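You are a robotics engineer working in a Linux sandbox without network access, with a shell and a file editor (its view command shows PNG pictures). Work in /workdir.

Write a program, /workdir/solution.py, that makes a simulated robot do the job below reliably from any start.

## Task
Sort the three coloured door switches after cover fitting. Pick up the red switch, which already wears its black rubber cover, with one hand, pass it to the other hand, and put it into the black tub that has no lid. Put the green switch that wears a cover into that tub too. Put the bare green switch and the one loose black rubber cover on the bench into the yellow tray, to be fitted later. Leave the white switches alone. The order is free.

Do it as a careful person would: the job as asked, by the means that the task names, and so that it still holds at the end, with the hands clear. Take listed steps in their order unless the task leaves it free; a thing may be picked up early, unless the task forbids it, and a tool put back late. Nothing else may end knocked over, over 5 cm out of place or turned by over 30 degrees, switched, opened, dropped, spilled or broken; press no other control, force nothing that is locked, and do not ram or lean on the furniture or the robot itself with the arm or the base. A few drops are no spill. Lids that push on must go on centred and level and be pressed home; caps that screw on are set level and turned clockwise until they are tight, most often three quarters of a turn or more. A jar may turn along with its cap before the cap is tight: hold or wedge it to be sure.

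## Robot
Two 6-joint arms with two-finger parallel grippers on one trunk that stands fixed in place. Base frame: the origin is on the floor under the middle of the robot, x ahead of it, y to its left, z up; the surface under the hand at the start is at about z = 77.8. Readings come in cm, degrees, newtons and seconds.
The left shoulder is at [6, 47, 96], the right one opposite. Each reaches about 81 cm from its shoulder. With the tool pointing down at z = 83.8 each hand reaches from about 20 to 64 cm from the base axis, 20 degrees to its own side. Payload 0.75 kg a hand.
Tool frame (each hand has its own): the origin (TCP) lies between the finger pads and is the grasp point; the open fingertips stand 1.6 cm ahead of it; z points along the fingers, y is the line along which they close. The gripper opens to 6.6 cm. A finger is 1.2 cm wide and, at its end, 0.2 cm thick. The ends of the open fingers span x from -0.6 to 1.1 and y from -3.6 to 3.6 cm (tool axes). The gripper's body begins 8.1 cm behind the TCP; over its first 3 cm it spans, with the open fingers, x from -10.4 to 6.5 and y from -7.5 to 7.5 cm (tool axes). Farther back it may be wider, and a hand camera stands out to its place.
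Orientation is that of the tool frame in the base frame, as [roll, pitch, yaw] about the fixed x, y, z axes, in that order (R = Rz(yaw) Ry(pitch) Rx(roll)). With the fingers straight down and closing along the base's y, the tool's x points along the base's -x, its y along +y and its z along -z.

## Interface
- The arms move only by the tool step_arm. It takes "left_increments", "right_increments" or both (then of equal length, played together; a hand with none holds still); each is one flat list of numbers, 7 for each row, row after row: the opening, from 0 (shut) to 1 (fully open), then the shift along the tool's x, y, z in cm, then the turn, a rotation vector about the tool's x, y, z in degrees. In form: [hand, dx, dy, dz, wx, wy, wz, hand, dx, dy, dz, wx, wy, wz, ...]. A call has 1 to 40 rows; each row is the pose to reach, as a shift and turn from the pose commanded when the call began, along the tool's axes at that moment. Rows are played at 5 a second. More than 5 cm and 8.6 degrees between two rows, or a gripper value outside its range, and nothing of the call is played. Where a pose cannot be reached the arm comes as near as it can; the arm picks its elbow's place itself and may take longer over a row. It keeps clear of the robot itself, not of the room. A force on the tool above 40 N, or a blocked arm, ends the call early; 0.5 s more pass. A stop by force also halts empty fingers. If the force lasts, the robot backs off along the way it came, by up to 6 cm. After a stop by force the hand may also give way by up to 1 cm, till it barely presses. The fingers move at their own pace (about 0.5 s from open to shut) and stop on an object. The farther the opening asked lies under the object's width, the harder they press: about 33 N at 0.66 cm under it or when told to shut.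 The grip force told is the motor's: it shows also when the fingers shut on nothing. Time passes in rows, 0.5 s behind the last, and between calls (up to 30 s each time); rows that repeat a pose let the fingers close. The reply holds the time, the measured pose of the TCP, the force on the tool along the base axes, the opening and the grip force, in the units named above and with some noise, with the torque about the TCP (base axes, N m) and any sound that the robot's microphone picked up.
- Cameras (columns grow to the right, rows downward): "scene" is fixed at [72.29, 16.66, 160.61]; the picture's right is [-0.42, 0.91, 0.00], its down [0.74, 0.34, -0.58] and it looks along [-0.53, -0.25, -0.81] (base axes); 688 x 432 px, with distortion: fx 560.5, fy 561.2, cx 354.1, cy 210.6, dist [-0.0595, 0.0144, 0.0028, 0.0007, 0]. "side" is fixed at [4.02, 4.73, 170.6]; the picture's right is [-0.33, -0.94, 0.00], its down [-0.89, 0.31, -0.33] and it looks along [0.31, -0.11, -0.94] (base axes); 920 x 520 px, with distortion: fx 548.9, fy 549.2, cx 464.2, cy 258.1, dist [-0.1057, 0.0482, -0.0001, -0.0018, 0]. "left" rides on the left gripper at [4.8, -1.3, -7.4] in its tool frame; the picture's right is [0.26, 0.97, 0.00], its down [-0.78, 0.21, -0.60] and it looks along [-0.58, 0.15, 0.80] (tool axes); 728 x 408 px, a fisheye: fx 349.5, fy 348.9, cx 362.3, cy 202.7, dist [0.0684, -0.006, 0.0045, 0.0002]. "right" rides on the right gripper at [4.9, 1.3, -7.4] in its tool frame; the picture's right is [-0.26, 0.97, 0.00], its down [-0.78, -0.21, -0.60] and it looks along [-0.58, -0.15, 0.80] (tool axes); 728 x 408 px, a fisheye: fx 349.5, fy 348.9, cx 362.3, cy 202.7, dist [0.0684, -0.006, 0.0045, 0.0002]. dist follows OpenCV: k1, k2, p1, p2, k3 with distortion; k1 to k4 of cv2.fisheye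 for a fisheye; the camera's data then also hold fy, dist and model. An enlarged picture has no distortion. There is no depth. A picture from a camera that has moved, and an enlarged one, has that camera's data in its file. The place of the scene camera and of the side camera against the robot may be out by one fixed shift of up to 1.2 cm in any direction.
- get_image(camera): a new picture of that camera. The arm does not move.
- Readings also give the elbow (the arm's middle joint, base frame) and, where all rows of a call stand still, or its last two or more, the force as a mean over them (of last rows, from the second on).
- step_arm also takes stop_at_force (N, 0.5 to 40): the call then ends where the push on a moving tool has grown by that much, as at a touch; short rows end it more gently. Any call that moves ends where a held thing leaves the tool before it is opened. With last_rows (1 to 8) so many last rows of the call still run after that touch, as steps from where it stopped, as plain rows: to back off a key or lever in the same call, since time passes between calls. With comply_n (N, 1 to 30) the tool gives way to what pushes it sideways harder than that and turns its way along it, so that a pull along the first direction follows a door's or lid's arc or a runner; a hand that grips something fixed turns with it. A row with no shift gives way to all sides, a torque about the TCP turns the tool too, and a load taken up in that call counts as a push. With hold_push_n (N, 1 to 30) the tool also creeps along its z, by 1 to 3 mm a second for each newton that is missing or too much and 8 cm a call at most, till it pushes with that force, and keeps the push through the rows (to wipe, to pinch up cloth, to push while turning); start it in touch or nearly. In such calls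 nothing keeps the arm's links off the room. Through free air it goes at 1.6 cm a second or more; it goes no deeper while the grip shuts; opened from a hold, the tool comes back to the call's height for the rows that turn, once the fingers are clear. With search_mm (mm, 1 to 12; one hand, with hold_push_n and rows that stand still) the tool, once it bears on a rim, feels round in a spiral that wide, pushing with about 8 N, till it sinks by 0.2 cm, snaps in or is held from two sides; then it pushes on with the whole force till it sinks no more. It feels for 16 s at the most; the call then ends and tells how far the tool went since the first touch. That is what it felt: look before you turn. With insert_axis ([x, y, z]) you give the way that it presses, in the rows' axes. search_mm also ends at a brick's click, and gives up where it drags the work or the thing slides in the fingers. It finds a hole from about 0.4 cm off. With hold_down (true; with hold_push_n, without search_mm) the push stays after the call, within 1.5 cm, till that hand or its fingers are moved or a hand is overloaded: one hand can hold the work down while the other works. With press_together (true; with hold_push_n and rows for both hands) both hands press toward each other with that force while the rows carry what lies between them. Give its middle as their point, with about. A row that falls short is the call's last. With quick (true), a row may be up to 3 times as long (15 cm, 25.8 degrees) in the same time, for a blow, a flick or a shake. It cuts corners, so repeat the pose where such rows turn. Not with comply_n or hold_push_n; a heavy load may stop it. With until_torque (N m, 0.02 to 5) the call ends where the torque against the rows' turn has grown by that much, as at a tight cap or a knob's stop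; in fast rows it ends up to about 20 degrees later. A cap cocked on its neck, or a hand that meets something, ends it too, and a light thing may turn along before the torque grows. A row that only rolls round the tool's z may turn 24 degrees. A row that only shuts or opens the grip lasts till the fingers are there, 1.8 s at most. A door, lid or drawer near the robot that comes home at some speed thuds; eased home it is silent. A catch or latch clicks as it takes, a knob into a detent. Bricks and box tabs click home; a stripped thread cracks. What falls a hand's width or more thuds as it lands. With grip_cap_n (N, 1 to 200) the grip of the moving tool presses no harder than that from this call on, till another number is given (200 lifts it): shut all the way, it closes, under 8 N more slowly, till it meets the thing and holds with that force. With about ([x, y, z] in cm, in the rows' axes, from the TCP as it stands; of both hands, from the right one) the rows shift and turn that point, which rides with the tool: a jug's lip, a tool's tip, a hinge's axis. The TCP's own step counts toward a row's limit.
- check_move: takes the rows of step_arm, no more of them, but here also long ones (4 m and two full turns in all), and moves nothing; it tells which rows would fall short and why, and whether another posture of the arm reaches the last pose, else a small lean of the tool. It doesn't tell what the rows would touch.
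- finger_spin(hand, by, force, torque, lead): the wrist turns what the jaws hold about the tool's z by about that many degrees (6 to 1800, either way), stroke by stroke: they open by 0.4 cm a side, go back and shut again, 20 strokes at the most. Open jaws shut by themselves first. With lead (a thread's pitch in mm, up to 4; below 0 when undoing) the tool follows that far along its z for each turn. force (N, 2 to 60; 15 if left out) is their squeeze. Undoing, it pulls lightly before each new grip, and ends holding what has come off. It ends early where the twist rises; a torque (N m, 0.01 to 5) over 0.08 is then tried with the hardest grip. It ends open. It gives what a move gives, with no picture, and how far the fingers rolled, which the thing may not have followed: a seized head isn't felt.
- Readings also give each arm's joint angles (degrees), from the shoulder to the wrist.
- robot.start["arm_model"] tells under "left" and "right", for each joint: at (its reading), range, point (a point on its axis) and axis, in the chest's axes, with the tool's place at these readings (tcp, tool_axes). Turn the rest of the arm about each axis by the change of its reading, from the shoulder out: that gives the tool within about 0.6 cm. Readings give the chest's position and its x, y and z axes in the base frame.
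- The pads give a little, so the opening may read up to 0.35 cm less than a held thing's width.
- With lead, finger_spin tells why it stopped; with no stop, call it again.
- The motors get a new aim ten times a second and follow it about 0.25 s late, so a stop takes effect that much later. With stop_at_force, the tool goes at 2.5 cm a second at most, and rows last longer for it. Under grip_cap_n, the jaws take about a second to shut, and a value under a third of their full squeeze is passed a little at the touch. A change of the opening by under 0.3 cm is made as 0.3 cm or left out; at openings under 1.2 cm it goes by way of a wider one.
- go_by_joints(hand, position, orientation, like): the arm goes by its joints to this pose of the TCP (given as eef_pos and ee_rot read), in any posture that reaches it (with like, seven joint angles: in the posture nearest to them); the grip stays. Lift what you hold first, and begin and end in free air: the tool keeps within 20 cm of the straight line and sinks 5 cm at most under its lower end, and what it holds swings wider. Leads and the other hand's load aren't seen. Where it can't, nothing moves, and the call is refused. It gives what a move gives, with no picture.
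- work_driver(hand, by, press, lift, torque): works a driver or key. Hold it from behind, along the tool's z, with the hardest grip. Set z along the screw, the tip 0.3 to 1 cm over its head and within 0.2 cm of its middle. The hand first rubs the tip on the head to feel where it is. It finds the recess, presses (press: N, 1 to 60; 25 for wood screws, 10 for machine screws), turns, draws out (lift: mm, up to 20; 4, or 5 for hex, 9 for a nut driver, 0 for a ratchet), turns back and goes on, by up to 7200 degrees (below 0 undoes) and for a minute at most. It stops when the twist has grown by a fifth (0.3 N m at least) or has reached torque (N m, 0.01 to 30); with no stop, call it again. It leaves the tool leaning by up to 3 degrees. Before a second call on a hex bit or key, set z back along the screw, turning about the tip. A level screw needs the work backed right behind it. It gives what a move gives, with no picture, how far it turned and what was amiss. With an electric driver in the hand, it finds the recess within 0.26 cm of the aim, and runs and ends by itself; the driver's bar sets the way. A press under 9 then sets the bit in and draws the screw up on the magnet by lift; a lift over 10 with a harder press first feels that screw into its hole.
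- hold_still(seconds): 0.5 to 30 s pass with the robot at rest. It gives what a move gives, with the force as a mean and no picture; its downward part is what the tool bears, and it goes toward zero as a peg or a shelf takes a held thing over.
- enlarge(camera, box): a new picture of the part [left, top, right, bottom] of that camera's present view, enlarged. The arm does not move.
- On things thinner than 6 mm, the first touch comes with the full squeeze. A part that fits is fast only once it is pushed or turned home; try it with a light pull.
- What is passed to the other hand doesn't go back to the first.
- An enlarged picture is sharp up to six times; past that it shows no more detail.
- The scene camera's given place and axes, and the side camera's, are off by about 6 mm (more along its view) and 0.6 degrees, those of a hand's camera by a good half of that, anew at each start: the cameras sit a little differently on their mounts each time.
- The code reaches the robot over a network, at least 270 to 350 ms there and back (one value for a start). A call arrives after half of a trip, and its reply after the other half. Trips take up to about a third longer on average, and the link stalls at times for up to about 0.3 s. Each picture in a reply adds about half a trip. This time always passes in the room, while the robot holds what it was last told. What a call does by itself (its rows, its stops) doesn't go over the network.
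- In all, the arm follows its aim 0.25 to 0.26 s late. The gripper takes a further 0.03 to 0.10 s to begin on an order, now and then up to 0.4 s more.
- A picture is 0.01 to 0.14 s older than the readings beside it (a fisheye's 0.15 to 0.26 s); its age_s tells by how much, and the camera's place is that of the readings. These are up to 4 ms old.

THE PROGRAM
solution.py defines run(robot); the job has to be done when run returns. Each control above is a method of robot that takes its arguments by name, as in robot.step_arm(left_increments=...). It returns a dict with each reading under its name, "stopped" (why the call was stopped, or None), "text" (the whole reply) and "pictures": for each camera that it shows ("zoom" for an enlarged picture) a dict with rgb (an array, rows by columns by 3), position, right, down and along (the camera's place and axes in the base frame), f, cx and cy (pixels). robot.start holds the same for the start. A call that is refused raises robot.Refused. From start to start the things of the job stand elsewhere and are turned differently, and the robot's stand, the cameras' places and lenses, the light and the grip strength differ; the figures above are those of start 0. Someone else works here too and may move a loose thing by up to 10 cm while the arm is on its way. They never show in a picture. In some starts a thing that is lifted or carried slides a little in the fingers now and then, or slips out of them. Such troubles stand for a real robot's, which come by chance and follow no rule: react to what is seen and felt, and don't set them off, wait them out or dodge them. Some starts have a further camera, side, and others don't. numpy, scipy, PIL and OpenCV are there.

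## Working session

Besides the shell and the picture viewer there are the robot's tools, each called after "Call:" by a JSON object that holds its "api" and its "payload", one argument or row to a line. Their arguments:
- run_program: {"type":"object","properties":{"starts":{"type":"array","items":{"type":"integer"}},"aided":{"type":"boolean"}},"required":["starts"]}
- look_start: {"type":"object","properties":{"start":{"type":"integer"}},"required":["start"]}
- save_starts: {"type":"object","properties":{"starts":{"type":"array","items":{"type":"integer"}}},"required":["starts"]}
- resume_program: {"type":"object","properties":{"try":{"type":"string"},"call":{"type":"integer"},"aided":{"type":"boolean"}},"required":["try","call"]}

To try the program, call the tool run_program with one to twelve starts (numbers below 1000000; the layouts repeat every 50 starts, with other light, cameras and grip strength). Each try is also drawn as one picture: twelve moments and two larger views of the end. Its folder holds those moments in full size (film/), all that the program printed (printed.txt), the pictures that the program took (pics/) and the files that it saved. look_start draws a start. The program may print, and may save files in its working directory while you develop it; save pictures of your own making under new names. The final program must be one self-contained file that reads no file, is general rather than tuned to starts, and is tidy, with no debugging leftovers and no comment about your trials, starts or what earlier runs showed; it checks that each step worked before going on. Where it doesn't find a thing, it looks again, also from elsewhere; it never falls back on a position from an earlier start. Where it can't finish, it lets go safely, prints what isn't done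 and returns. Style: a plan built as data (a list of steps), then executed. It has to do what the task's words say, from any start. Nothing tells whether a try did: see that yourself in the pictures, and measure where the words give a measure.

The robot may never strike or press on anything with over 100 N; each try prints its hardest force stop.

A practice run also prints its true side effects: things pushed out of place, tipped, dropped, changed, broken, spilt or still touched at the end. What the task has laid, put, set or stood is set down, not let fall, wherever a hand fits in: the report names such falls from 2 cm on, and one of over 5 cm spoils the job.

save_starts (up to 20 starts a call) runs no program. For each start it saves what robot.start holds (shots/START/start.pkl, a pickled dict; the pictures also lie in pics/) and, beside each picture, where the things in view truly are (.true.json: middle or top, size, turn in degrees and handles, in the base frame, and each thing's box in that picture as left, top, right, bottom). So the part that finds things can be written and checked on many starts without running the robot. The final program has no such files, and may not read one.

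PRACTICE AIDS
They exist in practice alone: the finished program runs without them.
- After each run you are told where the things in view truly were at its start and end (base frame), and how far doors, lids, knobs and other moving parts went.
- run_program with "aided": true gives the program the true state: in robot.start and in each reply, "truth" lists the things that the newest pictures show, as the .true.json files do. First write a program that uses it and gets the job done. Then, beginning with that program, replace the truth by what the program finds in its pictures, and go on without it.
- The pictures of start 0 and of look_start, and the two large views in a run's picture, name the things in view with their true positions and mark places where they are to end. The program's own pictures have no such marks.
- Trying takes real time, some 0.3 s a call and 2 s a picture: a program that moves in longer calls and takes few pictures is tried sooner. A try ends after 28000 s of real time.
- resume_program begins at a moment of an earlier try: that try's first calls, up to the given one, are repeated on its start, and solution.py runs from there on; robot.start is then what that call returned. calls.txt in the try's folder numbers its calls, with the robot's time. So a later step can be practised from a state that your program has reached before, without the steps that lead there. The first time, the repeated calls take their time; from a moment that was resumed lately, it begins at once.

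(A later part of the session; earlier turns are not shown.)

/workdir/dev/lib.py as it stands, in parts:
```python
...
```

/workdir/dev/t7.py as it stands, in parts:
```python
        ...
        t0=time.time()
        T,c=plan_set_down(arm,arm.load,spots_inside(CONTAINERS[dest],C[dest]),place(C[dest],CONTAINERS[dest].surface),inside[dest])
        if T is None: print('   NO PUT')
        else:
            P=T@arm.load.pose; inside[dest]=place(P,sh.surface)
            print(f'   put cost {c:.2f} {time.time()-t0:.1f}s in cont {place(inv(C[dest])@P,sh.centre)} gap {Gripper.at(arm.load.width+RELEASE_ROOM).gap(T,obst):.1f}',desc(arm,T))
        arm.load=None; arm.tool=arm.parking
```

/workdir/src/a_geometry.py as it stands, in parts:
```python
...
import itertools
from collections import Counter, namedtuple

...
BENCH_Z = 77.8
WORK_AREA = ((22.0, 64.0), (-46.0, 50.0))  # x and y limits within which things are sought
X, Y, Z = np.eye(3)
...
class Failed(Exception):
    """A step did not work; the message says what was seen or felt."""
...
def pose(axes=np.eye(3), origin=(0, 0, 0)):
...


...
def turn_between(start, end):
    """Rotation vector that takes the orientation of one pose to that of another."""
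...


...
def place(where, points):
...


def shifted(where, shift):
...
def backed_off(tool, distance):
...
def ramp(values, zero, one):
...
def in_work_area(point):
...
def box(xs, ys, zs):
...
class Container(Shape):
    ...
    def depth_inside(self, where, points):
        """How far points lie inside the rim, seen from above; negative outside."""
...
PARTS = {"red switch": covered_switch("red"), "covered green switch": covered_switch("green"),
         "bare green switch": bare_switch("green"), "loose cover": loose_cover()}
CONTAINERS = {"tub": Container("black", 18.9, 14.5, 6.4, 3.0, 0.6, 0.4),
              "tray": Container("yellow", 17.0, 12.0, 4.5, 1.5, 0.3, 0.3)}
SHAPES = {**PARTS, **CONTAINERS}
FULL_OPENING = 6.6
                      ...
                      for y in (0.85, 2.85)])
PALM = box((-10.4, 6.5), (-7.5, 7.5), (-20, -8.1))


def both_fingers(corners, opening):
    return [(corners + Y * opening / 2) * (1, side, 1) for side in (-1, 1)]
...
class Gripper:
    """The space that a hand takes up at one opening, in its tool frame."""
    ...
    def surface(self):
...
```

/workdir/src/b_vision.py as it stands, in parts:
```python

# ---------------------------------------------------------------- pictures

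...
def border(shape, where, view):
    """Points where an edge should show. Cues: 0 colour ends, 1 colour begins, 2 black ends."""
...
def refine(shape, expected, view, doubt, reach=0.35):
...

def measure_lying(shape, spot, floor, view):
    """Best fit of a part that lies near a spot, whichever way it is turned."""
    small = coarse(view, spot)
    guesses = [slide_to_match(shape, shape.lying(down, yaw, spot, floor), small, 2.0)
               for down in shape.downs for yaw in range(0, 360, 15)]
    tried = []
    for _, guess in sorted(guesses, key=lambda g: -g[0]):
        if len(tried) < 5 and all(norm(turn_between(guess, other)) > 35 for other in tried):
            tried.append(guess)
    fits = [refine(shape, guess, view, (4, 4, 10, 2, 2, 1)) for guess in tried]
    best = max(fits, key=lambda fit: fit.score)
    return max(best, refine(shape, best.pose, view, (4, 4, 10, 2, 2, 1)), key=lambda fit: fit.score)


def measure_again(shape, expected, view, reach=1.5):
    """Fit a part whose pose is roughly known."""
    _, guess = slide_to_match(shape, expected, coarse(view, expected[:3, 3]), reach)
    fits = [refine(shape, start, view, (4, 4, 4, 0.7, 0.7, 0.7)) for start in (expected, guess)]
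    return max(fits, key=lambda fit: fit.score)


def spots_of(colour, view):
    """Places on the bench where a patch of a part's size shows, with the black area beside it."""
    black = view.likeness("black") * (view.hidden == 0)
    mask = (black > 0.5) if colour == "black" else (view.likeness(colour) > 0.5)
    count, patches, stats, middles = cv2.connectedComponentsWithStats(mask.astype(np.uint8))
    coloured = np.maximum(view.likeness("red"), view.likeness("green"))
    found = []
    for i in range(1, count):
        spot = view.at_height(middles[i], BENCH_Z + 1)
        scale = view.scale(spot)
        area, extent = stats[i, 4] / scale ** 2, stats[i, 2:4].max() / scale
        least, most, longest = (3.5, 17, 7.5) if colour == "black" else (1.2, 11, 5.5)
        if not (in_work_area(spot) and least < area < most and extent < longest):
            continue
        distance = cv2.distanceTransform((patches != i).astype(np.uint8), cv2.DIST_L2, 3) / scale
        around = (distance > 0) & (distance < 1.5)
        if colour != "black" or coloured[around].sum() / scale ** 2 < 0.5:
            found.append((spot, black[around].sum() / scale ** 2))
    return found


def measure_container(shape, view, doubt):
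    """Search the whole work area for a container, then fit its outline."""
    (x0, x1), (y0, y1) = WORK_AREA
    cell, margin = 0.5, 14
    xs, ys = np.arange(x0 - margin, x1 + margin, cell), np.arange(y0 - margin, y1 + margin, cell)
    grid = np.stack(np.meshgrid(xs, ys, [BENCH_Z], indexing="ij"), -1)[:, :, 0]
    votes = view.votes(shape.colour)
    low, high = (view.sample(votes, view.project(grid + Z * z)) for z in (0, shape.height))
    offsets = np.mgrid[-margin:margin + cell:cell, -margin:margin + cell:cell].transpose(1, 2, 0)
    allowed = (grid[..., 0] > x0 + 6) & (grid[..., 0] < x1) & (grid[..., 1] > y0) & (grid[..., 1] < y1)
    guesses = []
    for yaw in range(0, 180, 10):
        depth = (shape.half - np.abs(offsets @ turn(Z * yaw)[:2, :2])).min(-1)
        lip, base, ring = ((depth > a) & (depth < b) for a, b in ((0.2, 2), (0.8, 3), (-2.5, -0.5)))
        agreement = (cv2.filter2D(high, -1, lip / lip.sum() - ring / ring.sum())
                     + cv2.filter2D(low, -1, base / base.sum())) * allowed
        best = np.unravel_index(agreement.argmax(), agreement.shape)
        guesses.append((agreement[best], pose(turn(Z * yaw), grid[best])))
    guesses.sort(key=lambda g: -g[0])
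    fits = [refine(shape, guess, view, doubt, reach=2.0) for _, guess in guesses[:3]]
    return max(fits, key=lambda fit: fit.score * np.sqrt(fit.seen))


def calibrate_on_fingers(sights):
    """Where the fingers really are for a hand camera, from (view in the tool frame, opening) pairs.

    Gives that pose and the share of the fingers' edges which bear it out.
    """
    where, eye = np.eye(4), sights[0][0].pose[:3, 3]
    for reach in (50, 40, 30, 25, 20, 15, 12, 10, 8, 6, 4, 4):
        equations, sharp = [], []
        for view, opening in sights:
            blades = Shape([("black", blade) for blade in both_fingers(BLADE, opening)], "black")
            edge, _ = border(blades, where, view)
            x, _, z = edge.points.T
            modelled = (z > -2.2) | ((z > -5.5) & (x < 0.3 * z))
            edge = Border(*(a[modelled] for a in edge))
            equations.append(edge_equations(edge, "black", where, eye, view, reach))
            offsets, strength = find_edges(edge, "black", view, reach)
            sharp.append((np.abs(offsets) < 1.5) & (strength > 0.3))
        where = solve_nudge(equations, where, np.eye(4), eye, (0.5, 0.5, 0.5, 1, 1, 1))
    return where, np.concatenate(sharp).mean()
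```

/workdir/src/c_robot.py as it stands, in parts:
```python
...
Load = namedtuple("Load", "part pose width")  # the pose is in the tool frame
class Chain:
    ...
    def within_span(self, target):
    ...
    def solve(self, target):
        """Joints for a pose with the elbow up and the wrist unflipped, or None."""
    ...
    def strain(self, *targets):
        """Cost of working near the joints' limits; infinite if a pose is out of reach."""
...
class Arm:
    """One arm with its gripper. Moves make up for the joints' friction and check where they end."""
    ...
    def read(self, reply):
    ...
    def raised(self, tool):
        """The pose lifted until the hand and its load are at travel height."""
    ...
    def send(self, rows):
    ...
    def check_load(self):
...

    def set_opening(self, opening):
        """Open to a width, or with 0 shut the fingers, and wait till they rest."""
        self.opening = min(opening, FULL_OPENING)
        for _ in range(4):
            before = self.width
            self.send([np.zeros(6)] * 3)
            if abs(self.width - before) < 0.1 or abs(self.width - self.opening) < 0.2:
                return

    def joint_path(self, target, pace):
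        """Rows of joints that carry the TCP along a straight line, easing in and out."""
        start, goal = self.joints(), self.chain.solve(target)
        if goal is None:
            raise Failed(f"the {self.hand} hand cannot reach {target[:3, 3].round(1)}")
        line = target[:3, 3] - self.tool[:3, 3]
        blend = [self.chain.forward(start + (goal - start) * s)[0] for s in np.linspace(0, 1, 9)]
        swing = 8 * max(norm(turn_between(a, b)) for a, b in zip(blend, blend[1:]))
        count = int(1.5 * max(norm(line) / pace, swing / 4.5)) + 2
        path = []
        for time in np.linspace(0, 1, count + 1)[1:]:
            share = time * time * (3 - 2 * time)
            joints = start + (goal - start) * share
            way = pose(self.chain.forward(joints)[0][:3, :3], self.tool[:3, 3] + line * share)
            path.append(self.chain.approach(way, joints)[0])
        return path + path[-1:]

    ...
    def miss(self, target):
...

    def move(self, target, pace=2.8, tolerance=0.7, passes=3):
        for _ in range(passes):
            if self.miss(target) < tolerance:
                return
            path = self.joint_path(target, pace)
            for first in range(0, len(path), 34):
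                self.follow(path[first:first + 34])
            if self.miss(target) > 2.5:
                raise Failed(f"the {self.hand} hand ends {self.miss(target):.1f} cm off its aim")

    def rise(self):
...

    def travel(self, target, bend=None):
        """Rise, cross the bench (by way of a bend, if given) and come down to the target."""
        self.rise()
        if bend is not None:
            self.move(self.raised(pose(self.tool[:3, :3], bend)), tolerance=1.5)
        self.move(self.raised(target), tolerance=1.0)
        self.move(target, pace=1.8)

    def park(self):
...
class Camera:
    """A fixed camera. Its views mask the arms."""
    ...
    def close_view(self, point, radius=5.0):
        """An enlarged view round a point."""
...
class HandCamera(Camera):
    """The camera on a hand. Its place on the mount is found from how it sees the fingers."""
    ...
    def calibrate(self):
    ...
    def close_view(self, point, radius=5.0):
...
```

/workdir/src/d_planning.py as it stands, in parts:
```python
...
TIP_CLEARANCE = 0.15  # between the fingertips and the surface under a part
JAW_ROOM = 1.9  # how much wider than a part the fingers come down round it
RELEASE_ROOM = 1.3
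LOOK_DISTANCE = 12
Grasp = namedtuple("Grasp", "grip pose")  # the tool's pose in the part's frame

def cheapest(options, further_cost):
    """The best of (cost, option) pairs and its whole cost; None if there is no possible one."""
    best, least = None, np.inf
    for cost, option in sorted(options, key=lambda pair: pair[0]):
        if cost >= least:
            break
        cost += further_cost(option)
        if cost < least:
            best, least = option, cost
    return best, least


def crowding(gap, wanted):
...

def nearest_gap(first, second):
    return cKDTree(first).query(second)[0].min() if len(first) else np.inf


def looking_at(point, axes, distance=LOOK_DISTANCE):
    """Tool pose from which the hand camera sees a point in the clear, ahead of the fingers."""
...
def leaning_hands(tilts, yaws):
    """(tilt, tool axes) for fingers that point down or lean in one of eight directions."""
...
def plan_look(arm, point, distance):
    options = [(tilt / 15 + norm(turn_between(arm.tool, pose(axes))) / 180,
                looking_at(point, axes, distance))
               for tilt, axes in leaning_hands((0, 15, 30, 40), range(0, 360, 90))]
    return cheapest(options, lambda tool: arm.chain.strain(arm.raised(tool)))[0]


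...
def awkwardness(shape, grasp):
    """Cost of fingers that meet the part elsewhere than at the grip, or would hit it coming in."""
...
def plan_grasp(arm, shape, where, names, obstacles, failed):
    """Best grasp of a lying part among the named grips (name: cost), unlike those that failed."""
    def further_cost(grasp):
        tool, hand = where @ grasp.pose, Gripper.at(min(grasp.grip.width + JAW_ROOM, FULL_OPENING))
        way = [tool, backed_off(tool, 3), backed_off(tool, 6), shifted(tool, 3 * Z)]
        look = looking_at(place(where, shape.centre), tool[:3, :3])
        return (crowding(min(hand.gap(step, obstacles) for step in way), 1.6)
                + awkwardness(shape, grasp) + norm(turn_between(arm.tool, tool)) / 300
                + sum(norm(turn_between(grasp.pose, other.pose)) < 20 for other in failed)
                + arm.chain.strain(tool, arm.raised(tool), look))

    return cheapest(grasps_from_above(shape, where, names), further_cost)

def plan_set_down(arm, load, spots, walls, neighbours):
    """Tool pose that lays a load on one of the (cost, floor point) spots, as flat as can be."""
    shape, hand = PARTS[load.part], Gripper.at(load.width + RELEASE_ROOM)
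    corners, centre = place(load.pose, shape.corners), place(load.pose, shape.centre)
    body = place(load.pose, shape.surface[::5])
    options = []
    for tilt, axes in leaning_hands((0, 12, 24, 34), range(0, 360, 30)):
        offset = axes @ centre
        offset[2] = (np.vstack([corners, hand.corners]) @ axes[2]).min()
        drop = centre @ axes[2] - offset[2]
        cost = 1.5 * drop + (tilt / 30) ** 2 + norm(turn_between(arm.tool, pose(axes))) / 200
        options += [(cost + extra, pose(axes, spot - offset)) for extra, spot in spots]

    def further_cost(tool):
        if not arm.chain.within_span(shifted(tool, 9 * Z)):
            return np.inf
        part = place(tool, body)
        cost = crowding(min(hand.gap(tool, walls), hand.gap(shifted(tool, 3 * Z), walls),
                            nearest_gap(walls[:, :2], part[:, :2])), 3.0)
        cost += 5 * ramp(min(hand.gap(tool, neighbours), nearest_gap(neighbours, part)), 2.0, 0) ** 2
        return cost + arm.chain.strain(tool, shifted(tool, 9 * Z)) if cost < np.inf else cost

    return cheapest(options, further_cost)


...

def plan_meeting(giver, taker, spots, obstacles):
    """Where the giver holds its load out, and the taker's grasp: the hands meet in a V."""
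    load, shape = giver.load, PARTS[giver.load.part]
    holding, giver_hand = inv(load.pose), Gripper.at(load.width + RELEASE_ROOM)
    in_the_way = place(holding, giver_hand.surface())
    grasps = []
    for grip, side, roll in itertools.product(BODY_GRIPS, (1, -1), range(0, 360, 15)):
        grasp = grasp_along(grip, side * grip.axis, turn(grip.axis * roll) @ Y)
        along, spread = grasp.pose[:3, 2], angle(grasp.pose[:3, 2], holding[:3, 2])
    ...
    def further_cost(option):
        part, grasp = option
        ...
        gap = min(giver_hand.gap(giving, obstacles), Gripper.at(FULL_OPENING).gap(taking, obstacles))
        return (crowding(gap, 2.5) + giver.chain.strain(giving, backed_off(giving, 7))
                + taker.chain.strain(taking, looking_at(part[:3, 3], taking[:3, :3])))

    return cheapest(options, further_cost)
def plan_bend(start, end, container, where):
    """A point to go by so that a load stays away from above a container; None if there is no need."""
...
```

```bash
cd /workdir && python3 - <<'E'
p='/workdir/src/d_planning.py'; s=open(p).read()
a=s.index('def plan_set_down'); b=s.index('def plan_meeting')
s=s[:a]+'''def plan_set_down(arm, spots, walls, neighbours):
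    """Tool pose that lays the load on one of the (cost, floor point) spots, as flat as can be."""
    shape, hand = PARTS[arm.load.part], Gripper.at(arm.load.width)
    corners, centre = place(arm.load.pose, shape.corners), place(arm.load.pose, shape.centre)
    body = place(arm.load.pose, shape.surface[::12])
    wall_tree, neighbour_tree = cKDTree(walls[:, :2]), cKDTree(neighbours[:, :2])
    options = []
    for tilt, axes in leaning_hands((0, 12, 24, 34), range(0, 360, 30)):
        offset = axes @ centre
        offset[2] = (np.vstack([corners, hand.corners]) @ axes[2]).min()
        drop = centre @ axes[2] - offset[2]
        cost = 1.5 * drop + (tilt / 30) ** 2 + norm(turn_between(arm.tool, pose(axes))) / 200
        options += [(cost + extra, pose(axes, spot - offset)) for extra, spot in spots]

    def further_cost(tool):
        if not arm.chain.within_span(shifted(tool, 9 * Z)):
            return np.inf
        outline = place(tool, body)[:, :2]
        yield crowding(wall_tree.query(outline)[0].min(), 3.0)
        yield 5 * ramp(neighbour_tree.query(outline)[0].min(), 1.5, 0) ** 2
        yield 5 * ramp(hand.gap(tool, neighbours), 1.5, 0) ** 2
        yield crowding(min(hand.gap(tool, walls), hand.gap(shifted(tool, 3 * Z), walls)), 3.0)
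        yield arm.chain.strain(tool, shifted(tool, 9 * Z))

    return cheapest(options, further_cost)


def spots_inside(container, where):
    """Floor points of a container, best off the middle so that two parts have room."""
    length, width = container.half - 4
    return [(0.6 * max(3 - abs(x), 0), place(where, (x, y, container.floor)))
            for x in np.linspace(-length, length, 7) for y in np.linspace(-width, width, 5)]


'''+s[b:]
s=s.replace('''        if not arm.chain.within_span(shifted(tool, 9 * Z)):
            return np.inf
''','''        yield 0 if arm.chain.within_span(shifted(tool, 9 * Z)) else np.inf
''')
s=s.replace('''def cheapest(options, further_cost):
    """The best of (cost, option) pairs and its whole cost; None if there is no possible one."""
    best, least = None, np.inf
    for cost, option in sorted(options, key=lambda pair: pair[0]):
        if cost >= least:
            break
        cost += further_cost(option)
        if cost < least:
            best, least = option, cost
    return best, least
''','''def cheapest(options, further_costs):
    """The best of (cost, option) pairs and its whole cost; None if there is no possible one.

    further_costs(option) yields more costs, which are worked out only while the option can win.
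    """
    best, least = None, np.inf
    for cost, option in sorted(options, key=lambda pair: pair[0]):
        if cost >= least:
            break
        for cost in itertools.accumulate(further_costs(option), initial=cost):
            if cost >= least:
                break
        else:
            best, least = option, cost
    return best, least
''')
s=s.replace('''def nearest_gap(first, second):
    return cKDTree(first).query(second)[0].min() if len(first) else np.inf


''','')
s=s.replace("lambda tool: arm.chain.strain(arm.raised(tool)))[0]","lambda tool: [arm.chain.strain(arm.raised(tool))])[0]")
s=s.replace('''        return (crowding(min(hand.gap(step, obstacles) for step in way), 1.6)
                + awkwardness(shape, grasp) + norm(turn_between(arm.tool, tool)) / 300
                + sum(norm(turn_between(grasp.pose, other.pose)) < 20 for other in failed)
                + arm.chain.strain(tool, arm.raised(tool), look))
''','''        yield awkwardness(shape, grasp) + norm(turn_between(arm.tool, tool)) / 300
        yield sum(norm(turn_between(grasp.pose, other.pose)) < 20 for other in failed)
        yield crowding(min(hand.gap(step, obstacles) for step in way), 1.6)
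        yield arm.chain.strain(tool, arm.raised(tool), look)
''')
s=s.replace('''        return (crowding(gap, 2.5) + giver.chain.strain(giving, backed_off(giving, 7))
                + taker.chain.strain(taking, looking_at(part[:3, 3], taking[:3, :3])))
''','''        yield crowding(gap, 2.5)
        yield giver.chain.strain(giving, backed_off(giving, 7))
        yield taker.chain.strain(taking, looking_at(part[:3, 3], taking[:3, :3]))
''')
s=s.replace("further_cost(","further_costs(").replace("further_cost)","further_costs)")
open(p,'w').write(s)
p='/workdir/dev/t7.py'; s=open(p).read()
s=s.replace("plan_set_down(arm,arm.load,","plan_set_down(arm,").replace("Gripper.at(arm.load.width+RELEASE_ROOM)","Gripper.at(arm.load.width)")
s=s.replace("P=T@arm.load.pose; inside","P=T@arm.load.pose; nb=cKDTree(inside[dest]).query(place(P,sh.surface))[0].min(); inside").replace("gap {Gripper","nb {nb:.1f} gap {Gripper")
open(p,'w').write(s)
E
python3 dev/t7.py | grep -v '^     '
```

```text
===== 0 (np.float64(46.0), np.float64(-4.0)) [32.0, 19.4, 80.0] 5.0
bare green switch grasp body cost 2.56 0.0s left at [31.45  6.5  79.63] z[-0.21  0.   -0.98] y[-0. -1.  0.] q[  54.   42.   79.   11.   67. -131.]
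   put cost 2.27 0.2s in cont [ 3.   -1.    1.28] nb inf gap 2.6 left at [34.08 18.59 80.17] z[ 0.  0. -1.] y[0.87 0.5  0.  ] q[ 45.  25. 108.  -0.  47. -15.]
loose cover grasp middle cost 2.00 0.0s left at [30.   -3.82 79.42] z[ 0.   -0.21 -0.98] y[-1.  0. -0.] q[ 63.  46.  71.   7.  52. 149.]
   put cost 2.71 0.2s in cont [-3.   -0.    1.35] nb 1.6 gap 2.0 left at [29.33 19.62 79.79] z[-0.15 -0.15 -0.98] y[-0.86  0.5   0.05] q[ 43.  21. 118.  18.  43.  90.]
red switch grasp tab cost 2.02 0.0s right at [ 35.24 -24.8   79.63] z[ 0.    0.21 -0.98] y[-1.  0.  0.] q[ 32.  19. 122.  18.  34. -73.]
   meet cost 1.36 0.1s grip [0. 0. 1.] along [-1.  0.  0.] x [ 0.  1. -0.]
   put cost 5.46 0.5s in cont [-3.63 -1.63  2.99] nb inf gap 2.6 left at [42.67 -5.09 83.03] z[ 0.29 -0.29 -0.91] y[ 0.04  0.96 -0.29] q[56. 51. 56. -6. 49. 59.]
covered green switch grasp body cost 2.75 0.0s right at [ 46.17 -20.5   79.48] z[-0.21  0.   -0.98] y[0. 1. 0.] q[31. 44. 74.  6. 72. 28.]
   put cost 4.58 0.8s in cont [1.82 0.   1.85] nb 2.3 gap 2.4 right at [47.78 -2.85 80.77] z[ 0.15  0.15 -0.98] y[-0.5   0.86  0.05] q[47. 54. 52. -0. 62. 17.]
===== 1 (np.float64(46.0), np.float64(6.0)) [45.1, 29.5, 80.2] 112.0
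bare green switch grasp body cost 2.56 0.0s left at [31.45 16.5  79.63] z[-0.21  0.   -0.98] y[-0. -1.  0.] q[  46.   30.  102.   10.   57. -140.]
   put cost 1.89 0.1s in cont [-3.    1.    1.27] nb inf gap 2.6 left at [45.37 27.49 80.01] z[-0.15 -0.15 -0.98] y[ 0.5  -0.86  0.05] q[  21.   34.   94.   13.   58. -136.]
loose cover grasp middle cost 1.65 0.0s left at [30.    5.9  79.48] z[ 0. -0. -1.] y[-1.  0. -0.] q[ 60.  37.  87.   0.  56. 150.]
   put cost 2.21 0.1s in cont [ 3.   -1.    1.28] nb 1.8 gap 2.1 left at [45.05 32.92 79.78] z[ 0.  0. -1.] y[-0.87  0.5   0.  ] q[ 20.  28. 104.   0.  48.  80.]
red switch grasp tab cost 2.02 0.0s right at [ 35.24 -14.8   79.63] z[ 0.    0.21 -0.98] y[-1.  0.  0.] q[ 44.  27. 107.  14.  38. -57.]
   meet cost 1.35 0.1s grip [0. 0. 1.] along [-1.  0.  0.] x [ 0.  1. -0.]
   put cost 4.10 0.1s in cont [-3.63  0.    2.86] nb inf gap 2.7 left at [43.31  6.32 82.62] z[-0.   -0.21 -0.98] y[-0.    0.98 -0.21] q[44. 43. 71. 10. 59. 40.]
covered green switch grasp tab cost 3.02 0.0s right at [ 44.24 -12.8   79.63] z[ 0.    0.21 -0.98] y[-1.  0.  0.] q[ 38.  39.  84.  12.  50. -59.]
   put cost 9.72 0.7s in cont [ 3.63 -1.62  1.84] nb 3.5 gap 0.3 right at [48.37  2.85 80.05] z[ 0.29  0.29 -0.91] y[-0.96  0.04 -0.29] q[ 50.  58.  49.  -3.  50. -38.]
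===== 3 (np.float64(46.0), np.float64(1.0)) [44.3, 21.1, 80.2] -103.0
bare green switch grasp body cost 2.56 0.0s left at [31.45 11.5  79.63] z[-0.21  0.   -0.98] y[-0. -1.  0.] q[  50.   35.   92.   10.   61. -136.]
   put cost 1.69 0.1s in cont [ 3.   -1.    1.15] nb inf gap 2.4 left at [43.3  19.3  79.93] z[-0.21  0.   -0.98] y[-0. -1. -0.] q[  34.   41.   80.    7.   69. -149.]
loose cover grasp middle cost 1.77 0.0s left at [30.    0.9  79.48] z[ 0. -0. -1.] y[-1.  0. -0.] q[ 62.  45.  73.   0.  63. 152.]
   put cost 2.31 0.1s in cont [-3.    1.    1.28] nb 1.5 gap 2.1 left at [46.21 23.95 79.78] z[ 0.  0. -1.] y[-0.5   0.87  0.  ] q[30. 35. 91.  0. 54. 60.]
red switch grasp tab cost 2.02 0.0s right at [ 35.24 -19.8   79.63] z[ 0.    0.21 -0.98] y[-1.  0.  0.] q[ 38.  23. 115.  16.  36. -64.]
   meet cost 1.35 0.1s grip [0. 0. 1.] along [-1.  0.  0.] x [ 0.  1. -0.]
   put cost 4.52 0.3s in cont [-3.63 -0.    2.98] nb inf gap 2.8 left at [43.    1.21 82.95] z[ 0.15 -0.15 -0.98] y[ 0.01  0.99 -0.15] q[52. 48. 60. -2. 60. 52.]
covered green switch grasp tab cost 3.02 0.0s right at [ 44.24 -17.8   79.63] z[ 0.    0.21 -0.98] y[-1.  0.  0.] q[ 33.  34.  93.  14.  47. -66.]
   put cost 5.50 0.6s in cont [ 1.82 -0.    1.75] nb 2.1 gap 2.1 right at [46.63 -0.44 80.27] z[ 0.15  0.15 -0.98] y[-0.99  0.01 -0.15] q[ 49.  58.  46.  -1.  64. -41.]
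===== 5 (np.float64(50.0), np.float64(1.0)) [44.5, 28.6, 80.0] -148.0
bare green switch grasp body cost 2.56 0.0s left at [36.45 11.5  79.63] z[-0.21  0.   -0.98] y[-0. -1.  0.] q[  46.   41.   81.    9.   67. -139.]
   put cost 2.17 0.2s in cont [3.   0.   1.28] nb inf gap 2.2 left at [42.95 27.09 80.17] z[ 0.  0. -1.] y[-0.87 -0.5   0.  ] q[ 28.  28. 103.   0.  49. 148.]
loose cover grasp middle cost 1.89 0.0s left at [35.    1.18 79.42] z[ 0.   -0.21 -0.98] y[-1.  0. -0.] q[ 55.  43.  77.   9.  50. 140.]
   put cost 2.55 0.2s in cont [-3.   -0.    1.63] nb 2.7 gap 2.5 left at [46.68 30.56 80.11] z[ 0.21 -0.   -0.98] y[-0.85 -0.5  -0.18] q[ 24.  26. 108.  -8.  35. 151.]
red switch grasp tab cost 2.02 0.0s right at [ 40.24 -19.8   79.63] z[ 0.    0.21 -0.98] y[-1.  0.  0.] q[ 34.  28. 105.  15.  41. -67.]
   meet cost 1.34 0.1s grip [0. 0. 1.] along [-1.  0.  0.] x [ 0.  1. -0.]
   put cost 5.22 0.4s in cont [-3.63 -1.62  2.99] nb inf gap 2.6 left at [47.67 -0.09 83.03] z[ 0.29 -0.29 -0.91] y[ 0.04  0.96 -0.29] q[49. 49. 61. -2. 47. 50.]
covered green switch grasp tab cost 3.02 0.0s right at [ 49.24 -17.8   79.63] z[ 0.    0.21 -0.98] y[-1.  0.  0.] q[ 30.  41.  80.  13.  54. -67.]
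   put cost 9.59 0.8s in cont [-3.63  3.25  2.66] nb 1.4 gap 1.5 right at [47.85  3.93 81.8 ] z[ 0.29  0.29 -0.91] y[ 0.52 -0.85 -0.11] q[  51.   58.   45.   -3.   53. -157.]
```

```bash
cd /workdir && cat > src/e_job.py <<'E'


# ---------------------------------------------------------------- the job

Step = namedtuple("Step", "action part container", defaults=(None, None))
Sighting = namedtuple("Sighting", "pose camera")

GOOD_FIT = 0.45
TRIES = 6  # failures allowed for each part
PLAIN_GRIPS = {"body": 0, "middle": 0, "tab": 1.5, "ends": 2}  # name: cost
PASSING_GRIPS = {"tab": 0}  # leaves the body free for the other hand
LOOKOUTS = [(x, y, BENCH_Z + 1) for x in (32, 43, 54) for y in (3, -20, 26, -40, 44)]


def build_plan():
    return [Step("prepare"),
            Step("pick", "bare green switch", "tray"), Step("put", "bare green switch", "tray"),
            Step("pick", "loose cover", "tray"), Step("put", "loose cover", "tray"),
            Step("pick", "covered green switch", "tub"), Step("put", "covered green switch", "tub"),
            Step("pick", "red switch", "tub"), Step("hand_over", "red switch", "tub"),
            Step("put", "red switch", "tub"),
            *(Step("inspect", part, "tub") for part in ("red switch", "covered green switch")),
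            *(Step("inspect", part, "tray") for part in ("bare green switch", "loose cover")),
            Step("clear_hands")]


class Job:
    """Carries out a plan. A step raises Failed if it did not work, and its part is begun again."""

    def __init__(self, robot, plan):
        self.plan = plan
        left, right = self.arms = Arm(robot, "left"), Arm(robot, "right")
        self.other = {left: right, right: left}
        self.eyes = {arm: HandCamera(robot, arm, self.other[arm]) for arm in self.arms}
        self.fixed = [Camera(robot, name, self.arms) for name in ("scene", "side")
                      if name in robot.start["pictures"]]
        self.containers = {}  # name: Sighting
        self.origins = {}  # part: the bench point it was first taken from
        self.stowed = {}  # part: (container, pose in that container)
        self.takers = {}  # part: the arm it has been passed to
        self.offsets = defaultdict(lambda: np.zeros(3))  # (arm, camera): arm's minus camera's measure
        self.failed_grasps = defaultdict(list)

    def execute(self):
        """Work through the plan; give the steps that could not be done."""
        queue, failures, undone = list(self.plan), Counter(), []
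        while queue:
            step = queue.pop(0)
            try:
                getattr(self, step.action)(step)
            except (Failed, self.arms[0].robot.Refused) as failure:
                print(f"{step.action} {step.part or ''}: {failure}")
                failures[step.part] += 1
                again = [s for s in self.plan[:self.plan.index(step)]
                         if step.part and s.part == step.part] + [step]
                if failures[step.part] < TRIES:
                    queue = again + queue
                else:
                    undone.append(step)
                    queue = [s for s in queue if s.part != step.part or s.part is None]
                self.recover(let_go=step in undone)
        return undone

    def recover(self, let_go):
        """Bring both hands up clear of the bench; if the part is given up, lay it down first."""
        for arm in self.arms:
            for action in ([self.put_back] if let_go else []) + [Arm.withdraw]:
                try:
                    action(arm)
                except (Failed, arm.robot.Refused) as failure:
                    print(f"while recovering: {failure}")

    # ------------------------------------------------------------ finding things

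    def holder(self, part):
        return next((arm for arm in self.arms if arm.load and arm.load.part == part), None)

    def vantages(self):
        """Cameras to look through: the fixed ones, then the free hands' from place after place."""
        yield from self.fixed
        for point in np.array(LOOKOUTS):
            for arm in sorted(self.arms, key=lambda arm: norm(arm.chain.shoulder - point)):
                lookout = plan_look(arm, point, 22)
                if lookout is not None and arm.load is None:
                    self.other[arm].park()
                    arm.set_opening(FULL_OPENING)
                    arm.travel(lookout)
                    yield self.eyes[arm]
                    break

    def sight(self, part, camera, view, near=None):
        """Pose of a part among the patches of its colour in a view, or None."""
        shape = PARTS[part]
        rivals = [other for other in PARTS.values() if other.colour == shape.colour]
        spots = spots_of(shape.colour, view)
        if near is not None:
            spots.sort(key=lambda spot: norm(spot - near))
        for spot in spots[:4]:
            close = camera.close_view(spot)
            fits = {rival: measure_lying(rival, spot, BENCH_Z, close) for rival in rivals}
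            if fits[shape].score > GOOD_FIT and max(rivals, key=lambda r: fits[r].score) is shape:
                return fits[shape].pose
        return None

    def find_part(self, part):
        for camera in self.vantages():
            where = self.sight(part, camera, camera.view())
            if where is not None:
                return Sighting(where, camera)
        raise Failed(f"no camera shows the {part}")

    def find_containers(self, names, cameras):
        """Measure the containers anew; tell whether all of them were seen."""
        missing = set(names)
        for camera in cameras:
            view = camera.view()
            for name in sorted(missing):
                fit = measure_container(CONTAINERS[name], view)
                if fit.score > GOOD_FIT and fit.seen > 0.55:
                    self.containers[name] = Sighting(fit.pose, camera)
                    missing.remove(name)
            if not missing:
                return True
        return False

    def container_for(self, arm, name, view=None):
        """A container's pose as this arm's readings have it, refined by a view from its hand."""
        where, camera = self.containers[name]
        where = shifted(where, self.offsets[arm, camera])
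        if view is not None:
            fit = refine(CONTAINERS[name], where, view, (2, 2, 3, 1.2, 1.2, 0.4), reach=1.6)
            if fit.score > GOOD_FIT and fit.seen > 0.15:
                return fit.pose
        return where

    def contents(self, name, where, but):
        """Surface points of the parts that lie in a container."""
        return np.vstack([np.empty((0, 3))] + [
            place(where @ inside, PARTS[part].surface)
            for part, (container, inside) in self.stowed.items() if container == name and part != but])

    def obstacles(self, arm, part, view=None):
        places = {name: self.container_for(arm, name, view) for name in CONTAINERS}
        return np.vstack([points for name, where in places.items() for points in
                          (place(where, CONTAINERS[name].surface), self.contents(name, where, part))])

    def measure(self, arm, part, expected):
        shape = PARTS[part]
        return measure_again(shape, expected, self.eyes[arm].close_view(place(expected, shape.centre)))

    # ------------------------------------------------------------ gripping and letting go

    def close_in(self, arm, part, where, grasp, standoffs):
        """Bring the open fingers round a part, measuring it anew at each distance."""
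        for standoff in standoffs:
            arm.move(backed_off(where @ grasp.pose, standoff), pace=1.0, tolerance=0.15, passes=2)
            fit = self.measure(arm, part, where)
            if fit.score > GOOD_FIT:
                where = fit.pose
            elif standoff > 0:
                raise Failed(f"the {part} is no longer where it was seen")
        if arm.miss(where @ grasp.pose) > 1.0:
            raise Failed(f"the {arm.hand} fingers are not round the {part}")
        arm.move(where @ grasp.pose, pace=0.6, tolerance=0.25, passes=1)
        return where

    def grip(self, arm, part, where, grasp):
        inside = inv(arm.tool) @ where
        arm.set_opening(0)
        if abs(arm.width - grasp.grip.width + 0.1) > 0.3 + 0.1 * grasp.grip.width:
            width = arm.width
            arm.set_opening(grasp.grip.width + JAW_ROOM)
            raise Failed(f"the fingers shut to {width} cm on a part {grasp.grip.width} cm wide")
        arm.load = Load(part, shifted(inside, -Y * place(inside, grasp.grip.point)[1]), grasp.grip.width)

    def check_grip(self, arm):
        """See how the load sits in the fingers now."""
        fit = self.measure(arm, arm.load.part, arm.tool @ arm.load.pose)
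        if fit.score > GOOD_FIT:
            arm.load = arm.load._replace(pose=inv(arm.tool) @ fit.pose)

    def set_down(self, arm, target):
        """Lower the load onto the surface, let go and rise; give the pose it was left in."""
        arm.move(shifted(target, 1.5 * Z), pace=1.2, tolerance=0.4)
        arm.move(target, pace=0.5, tolerance=0.25, passes=2)
        where = arm.tool @ arm.load.pose
        arm.release()
        arm.rise()
        return where

    def put_back(self, arm):
        if arm.load:
            spots = [(0, self.origins[arm.load.part])] + [(1, spot) for spot in self.origins.values()]
            target, _ = plan_set_down(arm, spots, self.obstacles(arm, None), np.empty((0, 3)))
            if target is None:
                raise Failed(f"there is no place to lay the {arm.load.part}")
            arm.travel(arm.raised(target))
            self.set_down(arm, target)

    # ------------------------------------------------------------ the steps

    def prepare(self, _):
        for arm in self.arms:
            arm.park()
            arm.set_opening(2.5)
            if self.eyes[arm].calibrate() < 0.5:
                raise Failed(f"the {arm.hand} camera does not show its fingers clearly")

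    def clear_hands(self, _):
        for arm in self.arms:
            arm.park()

    def choose_picker(self, step, where, grips):
        """The arm that grasps the part best and can go on with it, and its grasp."""
        options = []
        for arm in [self.takers[step.part]] if step.part in self.takers else self.arms:
            grasp, cost = plan_grasp(arm, PARTS[step.part], where, grips,
                                     self.obstacles(arm, step.part), self.failed_grasps[step.part])
            carrier = self.other[arm] if grips is PASSING_GRIPS else arm
            distance = norm(self.containers[step.container].pose[:3, 3] - carrier.chain.shoulder)
            options.append((cost + max(distance - 60, 0), (arm, grasp)))
        choice, _ = cheapest(options, lambda _: [])
        if choice is None:
            raise Failed(f"no hand that may take the {step.part} reaches it")
        return choice

    def pick(self, step):
        part, shape = step.part, PARTS[step.part]
        if self.holder(part):
            return
        self.stowed.pop(part, None)
        self.clear_hands(step)
        if not self.find_containers(CONTAINERS, self.vantages()):
            raise Failed("no camera shows both the tub and the tray")
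        seen, camera = self.find_part(part)
        to_pass = step._replace(action="hand_over") in self.plan and part not in self.takers
        grips = PASSING_GRIPS if to_pass else PLAIN_GRIPS
        arm, grasp = self.choose_picker(step, seen, grips)

        self.other[arm].park()
        arm.set_opening(FULL_OPENING)
        middle = place(seen, shape.centre)
        arm.travel(arm.raised(looking_at(middle, (seen @ grasp.pose)[:3, :3])))
        view = self.eyes[arm].view()
        where = self.sight(part, self.eyes[arm], view, near=middle)
        if where is None:
            raise Failed(f"the {arm.hand} camera does not show the {part} where it was seen")
        offset = place(where, shape.centre) - middle
        if camera in self.fixed and norm(offset) < 3.5 and norm(turn_between(seen, where)) < 15:
            self.offsets[arm, camera] = offset

        grasp, _ = plan_grasp(arm, shape, where, grips, self.obstacles(arm, part, view),
                              self.failed_grasps[part])
        if grasp is None:
            raise Failed(f"there is no room for the fingers round the {part}")
        arm.set_opening(grasp.grip.width + JAW_ROOM)
        arm.travel(backed_off(where @ grasp.pose, 7))
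        where = self.close_in(arm, part, where, grasp, (6, 2.5, 0))
        self.failed_grasps[part].append(grasp)
        self.grip(arm, part, where, grasp)
        self.failed_grasps[part].pop()
        self.origins.setdefault(part, np.r_[where[:2, 3], place(where, shape.corners)[:, 2].min()])
        arm.rise()
        self.check_grip(arm)

    def meeting_spots(self, giver, taker, part):
        """(cost, point) pairs over free bench, where a dropped part would be found again."""
        nearest_x = min(origin[0] for origin in self.origins.values())
        spots = []
        for x, y in itertools.product(nearest_x + np.array([0.5, 3, 6, 10]), range(-15, 22, 3)):
            spot = np.array([x, y, BENCH_Z])
            room = min(-CONTAINERS[name].depth_inside(self.container_for(giver, name), spot)
                       for name in CONTAINERS)
            far = max(norm(spot - arm.chain.shoulder) for arm in (giver, taker))
            spots.append((3 * ramp(min(room, x - nearest_x + 6), 8, 0) ** 2 + far / 20, spot))
        return sorted(spots, key=lambda pair: pair[0])[:15]

    def hand_over(self, step):
        part, giver = step.part, self.holder(step.part)
        if part in self.takers:
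            return
        taker = self.other[giver]
        meeting, _ = plan_meeting(giver, taker, self.meeting_spots(giver, taker, part),
                                  self.obstacles(giver, part))
        if meeting is None:
            raise Failed(f"the hands cannot meet at the {part}")
        where, grasp = meeting
        taker.park()
        giver.travel(where @ inv(giver.load.pose))
        self.check_grip(giver)
        where = giver.tool @ giver.load.pose
        taker.set_opening(grasp.grip.width + JAW_ROOM)
        taker.travel(looking_at(where[:3, 3], (where @ grasp.pose)[:3, :3]))
        fit = measure_again(PARTS[part], where, self.eyes[taker].close_view(where[:3, 3], 7), reach=4)
        if fit.score < GOOD_FIT:
            raise Failed(f"the {taker.hand} camera does not show the {part} in the other hand")
        try:
            where = self.close_in(taker, part, fit.pose, grasp, (6, 2.5, 0))
            self.grip(taker, part, where, grasp)
        except Failed:
            taker.move(backed_off(taker.tool, 8), pace=1.2)
            raise
        self.takers[part] = taker
        giver.release()
        giver.move(backed_off(giver.tool, 7), pace=1.0)
        giver.park()
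        self.check_grip(taker)

    def put(self, step):
        part, name = step.part, step.container
        arm, container = self.holder(part), CONTAINERS[name]
        if arm is None:
            raise Failed(f"no hand holds the {part}")
        self.other[arm].park()
        where = self.container_for(arm, name)
        for _ in range(4):
            target, _ = plan_set_down(arm, spots_inside(container, where),
                                      place(where, container.surface), self.contents(name, where, part))
            if target is None:
                raise Failed(f"the {arm.hand} hand cannot reach into the {name}")
            wrong, = set(CONTAINERS) - {name}
            above = arm.raised(target)
            arm.travel(above, plan_bend(arm.tool[:3, 3], above[:3, 3], CONTAINERS[wrong],
                                        self.container_for(arm, wrong)))
            if not self.find_containers([name], self.fixed):
                arm.park()
                self.find_containers([name], self.vantages())
                arm.travel(above)
            planned, where = where, self.container_for(arm, name, self.eyes[arm].view())
            shift = where[:3, 3] - planned[:3, 3]
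            if norm(shift) < 2.5 and abs(where[:3, 0] @ planned[:3, 0]) > 0.99:
                break
        else:
            raise Failed(f"the {name} is not seen twice in the same place")
        planned_load = arm.load.pose
        self.check_grip(arm)
        sag = [place(target @ held, PARTS[part].corners)[:, 2].min() for held in (planned_load, arm.load.pose)]
        target = shifted(target, shift + Z * max(sag[0] - sag[1], 0))
        arm.move(arm.raised(target), tolerance=0.5)
        left_at = self.set_down(arm, target)
        self.verify(arm, part, name, place(left_at, PARTS[part].centre))

    def verify(self, arm, part, name, point):
        """Look into a container from above and make sure that the part lies in it."""
        arm.set_opening(FULL_OPENING)
        for distance in (14, 20):
            arm.travel(arm.raised(plan_look(arm, point, distance)))
            view = self.eyes[arm].view()
            where, lying = self.container_for(arm, name, view), self.sight(part, self.eyes[arm], view, point)
            if lying is not None and CONTAINERS[name].depth_inside(where, lying[:3, 3]) > 0:
                self.stowed[part] = name, inv(where) @ lying
                return
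        raise Failed(f"the {part} is not seen in the {name}")

    def inspect(self, step):
        pass


def run(robot):
    undone = Job(robot, build_plan()).execute()
    for step in undone:
        print(f"NOT DONE: {step.action} {step.part or ''}")
    if not undone:
        print("All four parts are sorted.")
E
python3 - <<'E'
p='/workdir/src/a_geometry.py'; s=open(p).read()
s=s.replace("from collections import Counter, namedtuple","from collections import Counter, defaultdict, namedtuple")
s=s.replace('''PALM = box((-10.4, 6.5), (-7.5, 7.5), (-20, -8.1))
''','''PALM = box((-10.4, 6.5), (-7.5, 7.5), (-20, -8.1))
JAW_ROOM = 1.9  # how much wider than a part the fingers come round it
RELEASE_ROOM = 1.3  # and how much wider they leave it
''')
open(p,'w').write(s)
p='/workdir/src/d_planning.py'; s=open(p).read()
s=s.replace('''JAW_ROOM = 1.9  # how much wider than a part the fingers come down round it
RELEASE_ROOM = 1.3
''','')
open(p,'w').write(s)
p='/workdir/src/c_robot.py'; s=open(p).read()
s=s.replace('''    def joint_path(self, target, pace):''','''    def release(self):
        width, self.load = self.load.width, None
        self.set_opening(width + RELEASE_ROOM)

    def joint_path(self, target, pace):''')
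s=s.replace('''    def travel(self, target, bend=None):''','''    def withdraw(self):
        """Take fresh readings, drop a load that has gone from the books, and rise."""
        self.send([np.zeros(6)])
        try:
            self.check_load()
        finally:
            self.rise()

    def travel(self, target, bend=None):''')
s=s.replace('''        self.opening = min(opening, FULL_OPENING)
        for _ in range(4):
            before = self.width
            self.send([np.zeros(6)] * 3)
            if abs(self.width - before) < 0.1 or abs(self.width - self.opening) < 0.2:
                return
''','''        self.opening, before = min(opening, FULL_OPENING), np.inf
        for _ in range(4):
            if min(abs(self.width - before), abs(self.width - self.opening)) < 0.1:
                return
            before = self.width
            self.send([np.zeros(6)] * 3)
''')
open(p,'w').write(s)
p='/workdir/src/b_vision.py'; s=open(p).read()
s=s.replace('def measure_container(shape, view, doubt):','def measure_container(shape, view):')
s=s.replace('fits = [refine(shape, guess, view, doubt, reach=2.0) for _, guess in guesses[:3]]','fits = [refine(shape, guess, view, (1, 1, 20, 5, 5, 0.3), reach=2.0) for _, guess in guesses[:3]]')
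s=s.replace('''"""Places on the bench where a patch of a part's size shows, with the black area beside it."""''','''"""Places on the bench where a patch of a part's size shows, the best defined first."""''')
s=s.replace('''        if not (in_work_area(spot) and least < area < most and extent < longest):
            continue
''','''        if not (in_work_area(spot) and least < area < most and extent < longest):
            continue
''')
s=s.replace('''        if colour != "black" or coloured[around].sum() / scale ** 2 < 0.5:
            found.append((spot, black[around].sum() / scale ** 2))
    return found
''','''        if colour != "black":
            found.append((-area, spot))
        elif coloured[around].sum() / scale ** 2 < 0.5:
            found.append((black[around].sum() / scale ** 2, spot))
    return [spot for _, spot in sorted(found, key=lambda pair: pair[0])]
''')
open(p,'w').write(s)
p='/workdir/src/a_geometry.py'; s=open(p).read()
s=s.replace("WORK_AREA = ((22.0, 64.0), (-46.0, 50.0))","WORK_AREA = ((21.0, 60.0), (-46.0, 50.0))")
open(p,'w').write(s)
E
cat > dev/tail.py <<'E'


# ================================================================ development only
import pickle as _pk, time as _time, os as _os
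np.set_printoptions(precision=2, suppress=True, linewidth=200)
_state = {"n": 0, "clock": 0, "truth": None, "log": []}
def _say(*a): print(f"[{_state['clock']:6.1f}]", *a)
def _overlay(view, items, tag):
    im = np.clip(view.rgb, 0, 255).astype(np.uint8).copy()
    cs, _ = cv2.findContours(view.hidden, cv2.RETR_LIST, cv2.CHAIN_APPROX_NONE); cv2.drawContours(im, cs, -1, (0, 120, 255), 1)
    for shape, T in items:
        e, _ = border(shape, T, view)
        for u in e.pixels: cv2.circle(im, (int(round(u[0])), int(round(u[1]))), 1, (255, 0, 255), -1)
    _state["n"] += 1
    cv2.putText(im, tag, (4, im.shape[0] - 8), 0, 0.6, (0, 255, 255), 2)
    cv2.imwrite(f"fit_{_state['n']:03d}.jpg", im[..., ::-1]); return _state["n"]
_depth = [0]
def _wrap_fit(name):
    inner = globals()[name]
    def outer(shape, *a, **k):
        _depth[0] += 1
        try: fit = inner(shape, *a, **k)
        finally: _depth[0] -= 1
        if _depth[0] == 0:
            view = [x for x in a if isinstance(x, View)][0]; who = [n for n, s in SHAPES.items() if s is shape][0]
            n = _overlay(view, [(shape, fit.pose)], f"{who} {fit.score:.2f} {fit.seen:.2f}")
            exp = [x for x in a if isinstance(x, np.ndarray) and x.shape == (4, 4)]
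            d = f" moved {place(fit.pose, shape.centre) - place(exp[0], shape.centre)} rot {turn_between(exp[0], fit.pose).round(0)}" if exp else f" x {fit.pose[:3,0]} y {fit.pose[:3,1]}"
            _say(f"   #{n} {name} {who} sc {fit.score:.2f} seen {fit.seen:.2f} at {place(fit.pose, shape.centre)}{d}")
            _state["log"].append((n, name, who, [x for x in a if not isinstance(x, View)], k, getattr(view, "source", None), fit.pose, fit.score))
        return fit
    globals()[name] = outer
for _n in ("refine", "measure_lying", "measure_again", "measure_container"): _wrap_fit(_n)
def _wrap(cls, name, before=None, after=None):
    inner = getattr(cls, name)
    def outer(self, *a, **k):
        if before: before(self, *a, **k)
        r = inner(self, *a, **k)
        if after: after(self, r, *a, **k)
        return r
    setattr(cls, name, outer)
for _n in ("prepare", "pick", "hand_over", "put", "inspect", "clear_hands"):
    _wrap(Job, _n, before=lambda s, step, n=_n: step.action == n and _say("=====", *[x for x in step if x]))
def _after_move(arm, r, target, **k):
    if k.get("tolerance", 1) < 0.45: _say(f"   {arm.hand} at {arm.tool[:3,3]} err {arm.tool[:3,3]-target[:3,3]} rot {norm(turn_between(arm.tool,target)):.1f} F {_state['r'][arm.hand+'_ft_force']}")
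_wrap(Arm, "move", after=_after_move)
_wrap(Arm, "set_opening", after=lambda arm, r, o: o < 6.5 and _say(f"   {arm.hand} opening {o:.1f} -> {arm.width} force {_state['r'][arm.hand+'_grasp_force']} F {_state['r']['left_ft_force']} {_state['r']['right_ft_force']}"))
_wrap(HandCamera, "calibrate", after=lambda c, r: _say(f"   calib {c.name} {r:.2f} {c.mount[:3,3]-c.told_mount[:3,3]}"))
_wrap(Job, "close_in", before=lambda s, arm, part, where, grasp, st: _say(f"   grasp {arm.hand} {grasp.grip.name} axis {grasp.grip.axis} along {grasp.pose[:3,2]} q {arm.chain.solve(where@grasp.pose)}"))
_wrap(Job, "set_down", before=lambda s, arm, t: _say(f"   set_down {t[:3,3]} z {t[:3,2]} q {arm.chain.solve(t)}"))
def _tag_view(cam, view, picture): view.source = (_state["pic"], cam.name, cam.gains, view.pose, np.packbits(view.hidden))
for _c in (Camera, HandCamera): _wrap(_c, "develop", after=_tag_view)
class _Robot:
    def __init__(s, robot): s._r = robot; s.start = robot.start; s.Refused = robot.Refused; s.calls = 0; s.pics = []
    def __getattr__(s, name):
        def call(**k):
            r = getattr(s._r, name)(**k); s.calls += 1
            if "clock" in r: _state["clock"] = r["clock"]; _state["r"] = r
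            if r.get("stopped"): _say("   STOPPED call", s.calls, r["stopped"], "|", r["text"][:600])
            elif "microphone" in r["text"] or "sound" in r["text"] or "heard" in r["text"]: _say("   SOUND", r["text"][-200:])
            for p in r.get("pictures", {}).values():
                q = {k: v for k, v in p.items() if k != "rgb"}; q["png"] = cv2.imencode(".jpg", p["rgb"], [1, 97])[1]
                s.pics.append(q); _state["pic"] = len(s.pics) - 1
            return r
        return call
_run = run
def run(robot):
    _state["r"] = robot.start; r = _Robot(robot); t0 = _time.process_time()
    _say("cameras", list(robot.start["pictures"]))
    try: _run(r)
    finally:
        _say("calls", r.calls, "pics", len(r.pics), "cpu", round(_time.process_time() - t0))
        _pk.dump((_state["log"], r.pics), open("fits.pkl", "wb"))
E
cat > dev/build.sh <<'E'
#!/bin/sh
cd /workdir
if [ "$1" = final ]; then cat src/*.py > solution.py; else cat src/*.py dev/tail.py > solution.py; fi
python3 -m pyflakes solution.py 2>/dev/null; python3 -c "import solution" && wc -l solution.py; rm -rf __pycache__
E
chmod +x dev/build.sh; dev/build.sh
```

```text
1476 solution.py
```

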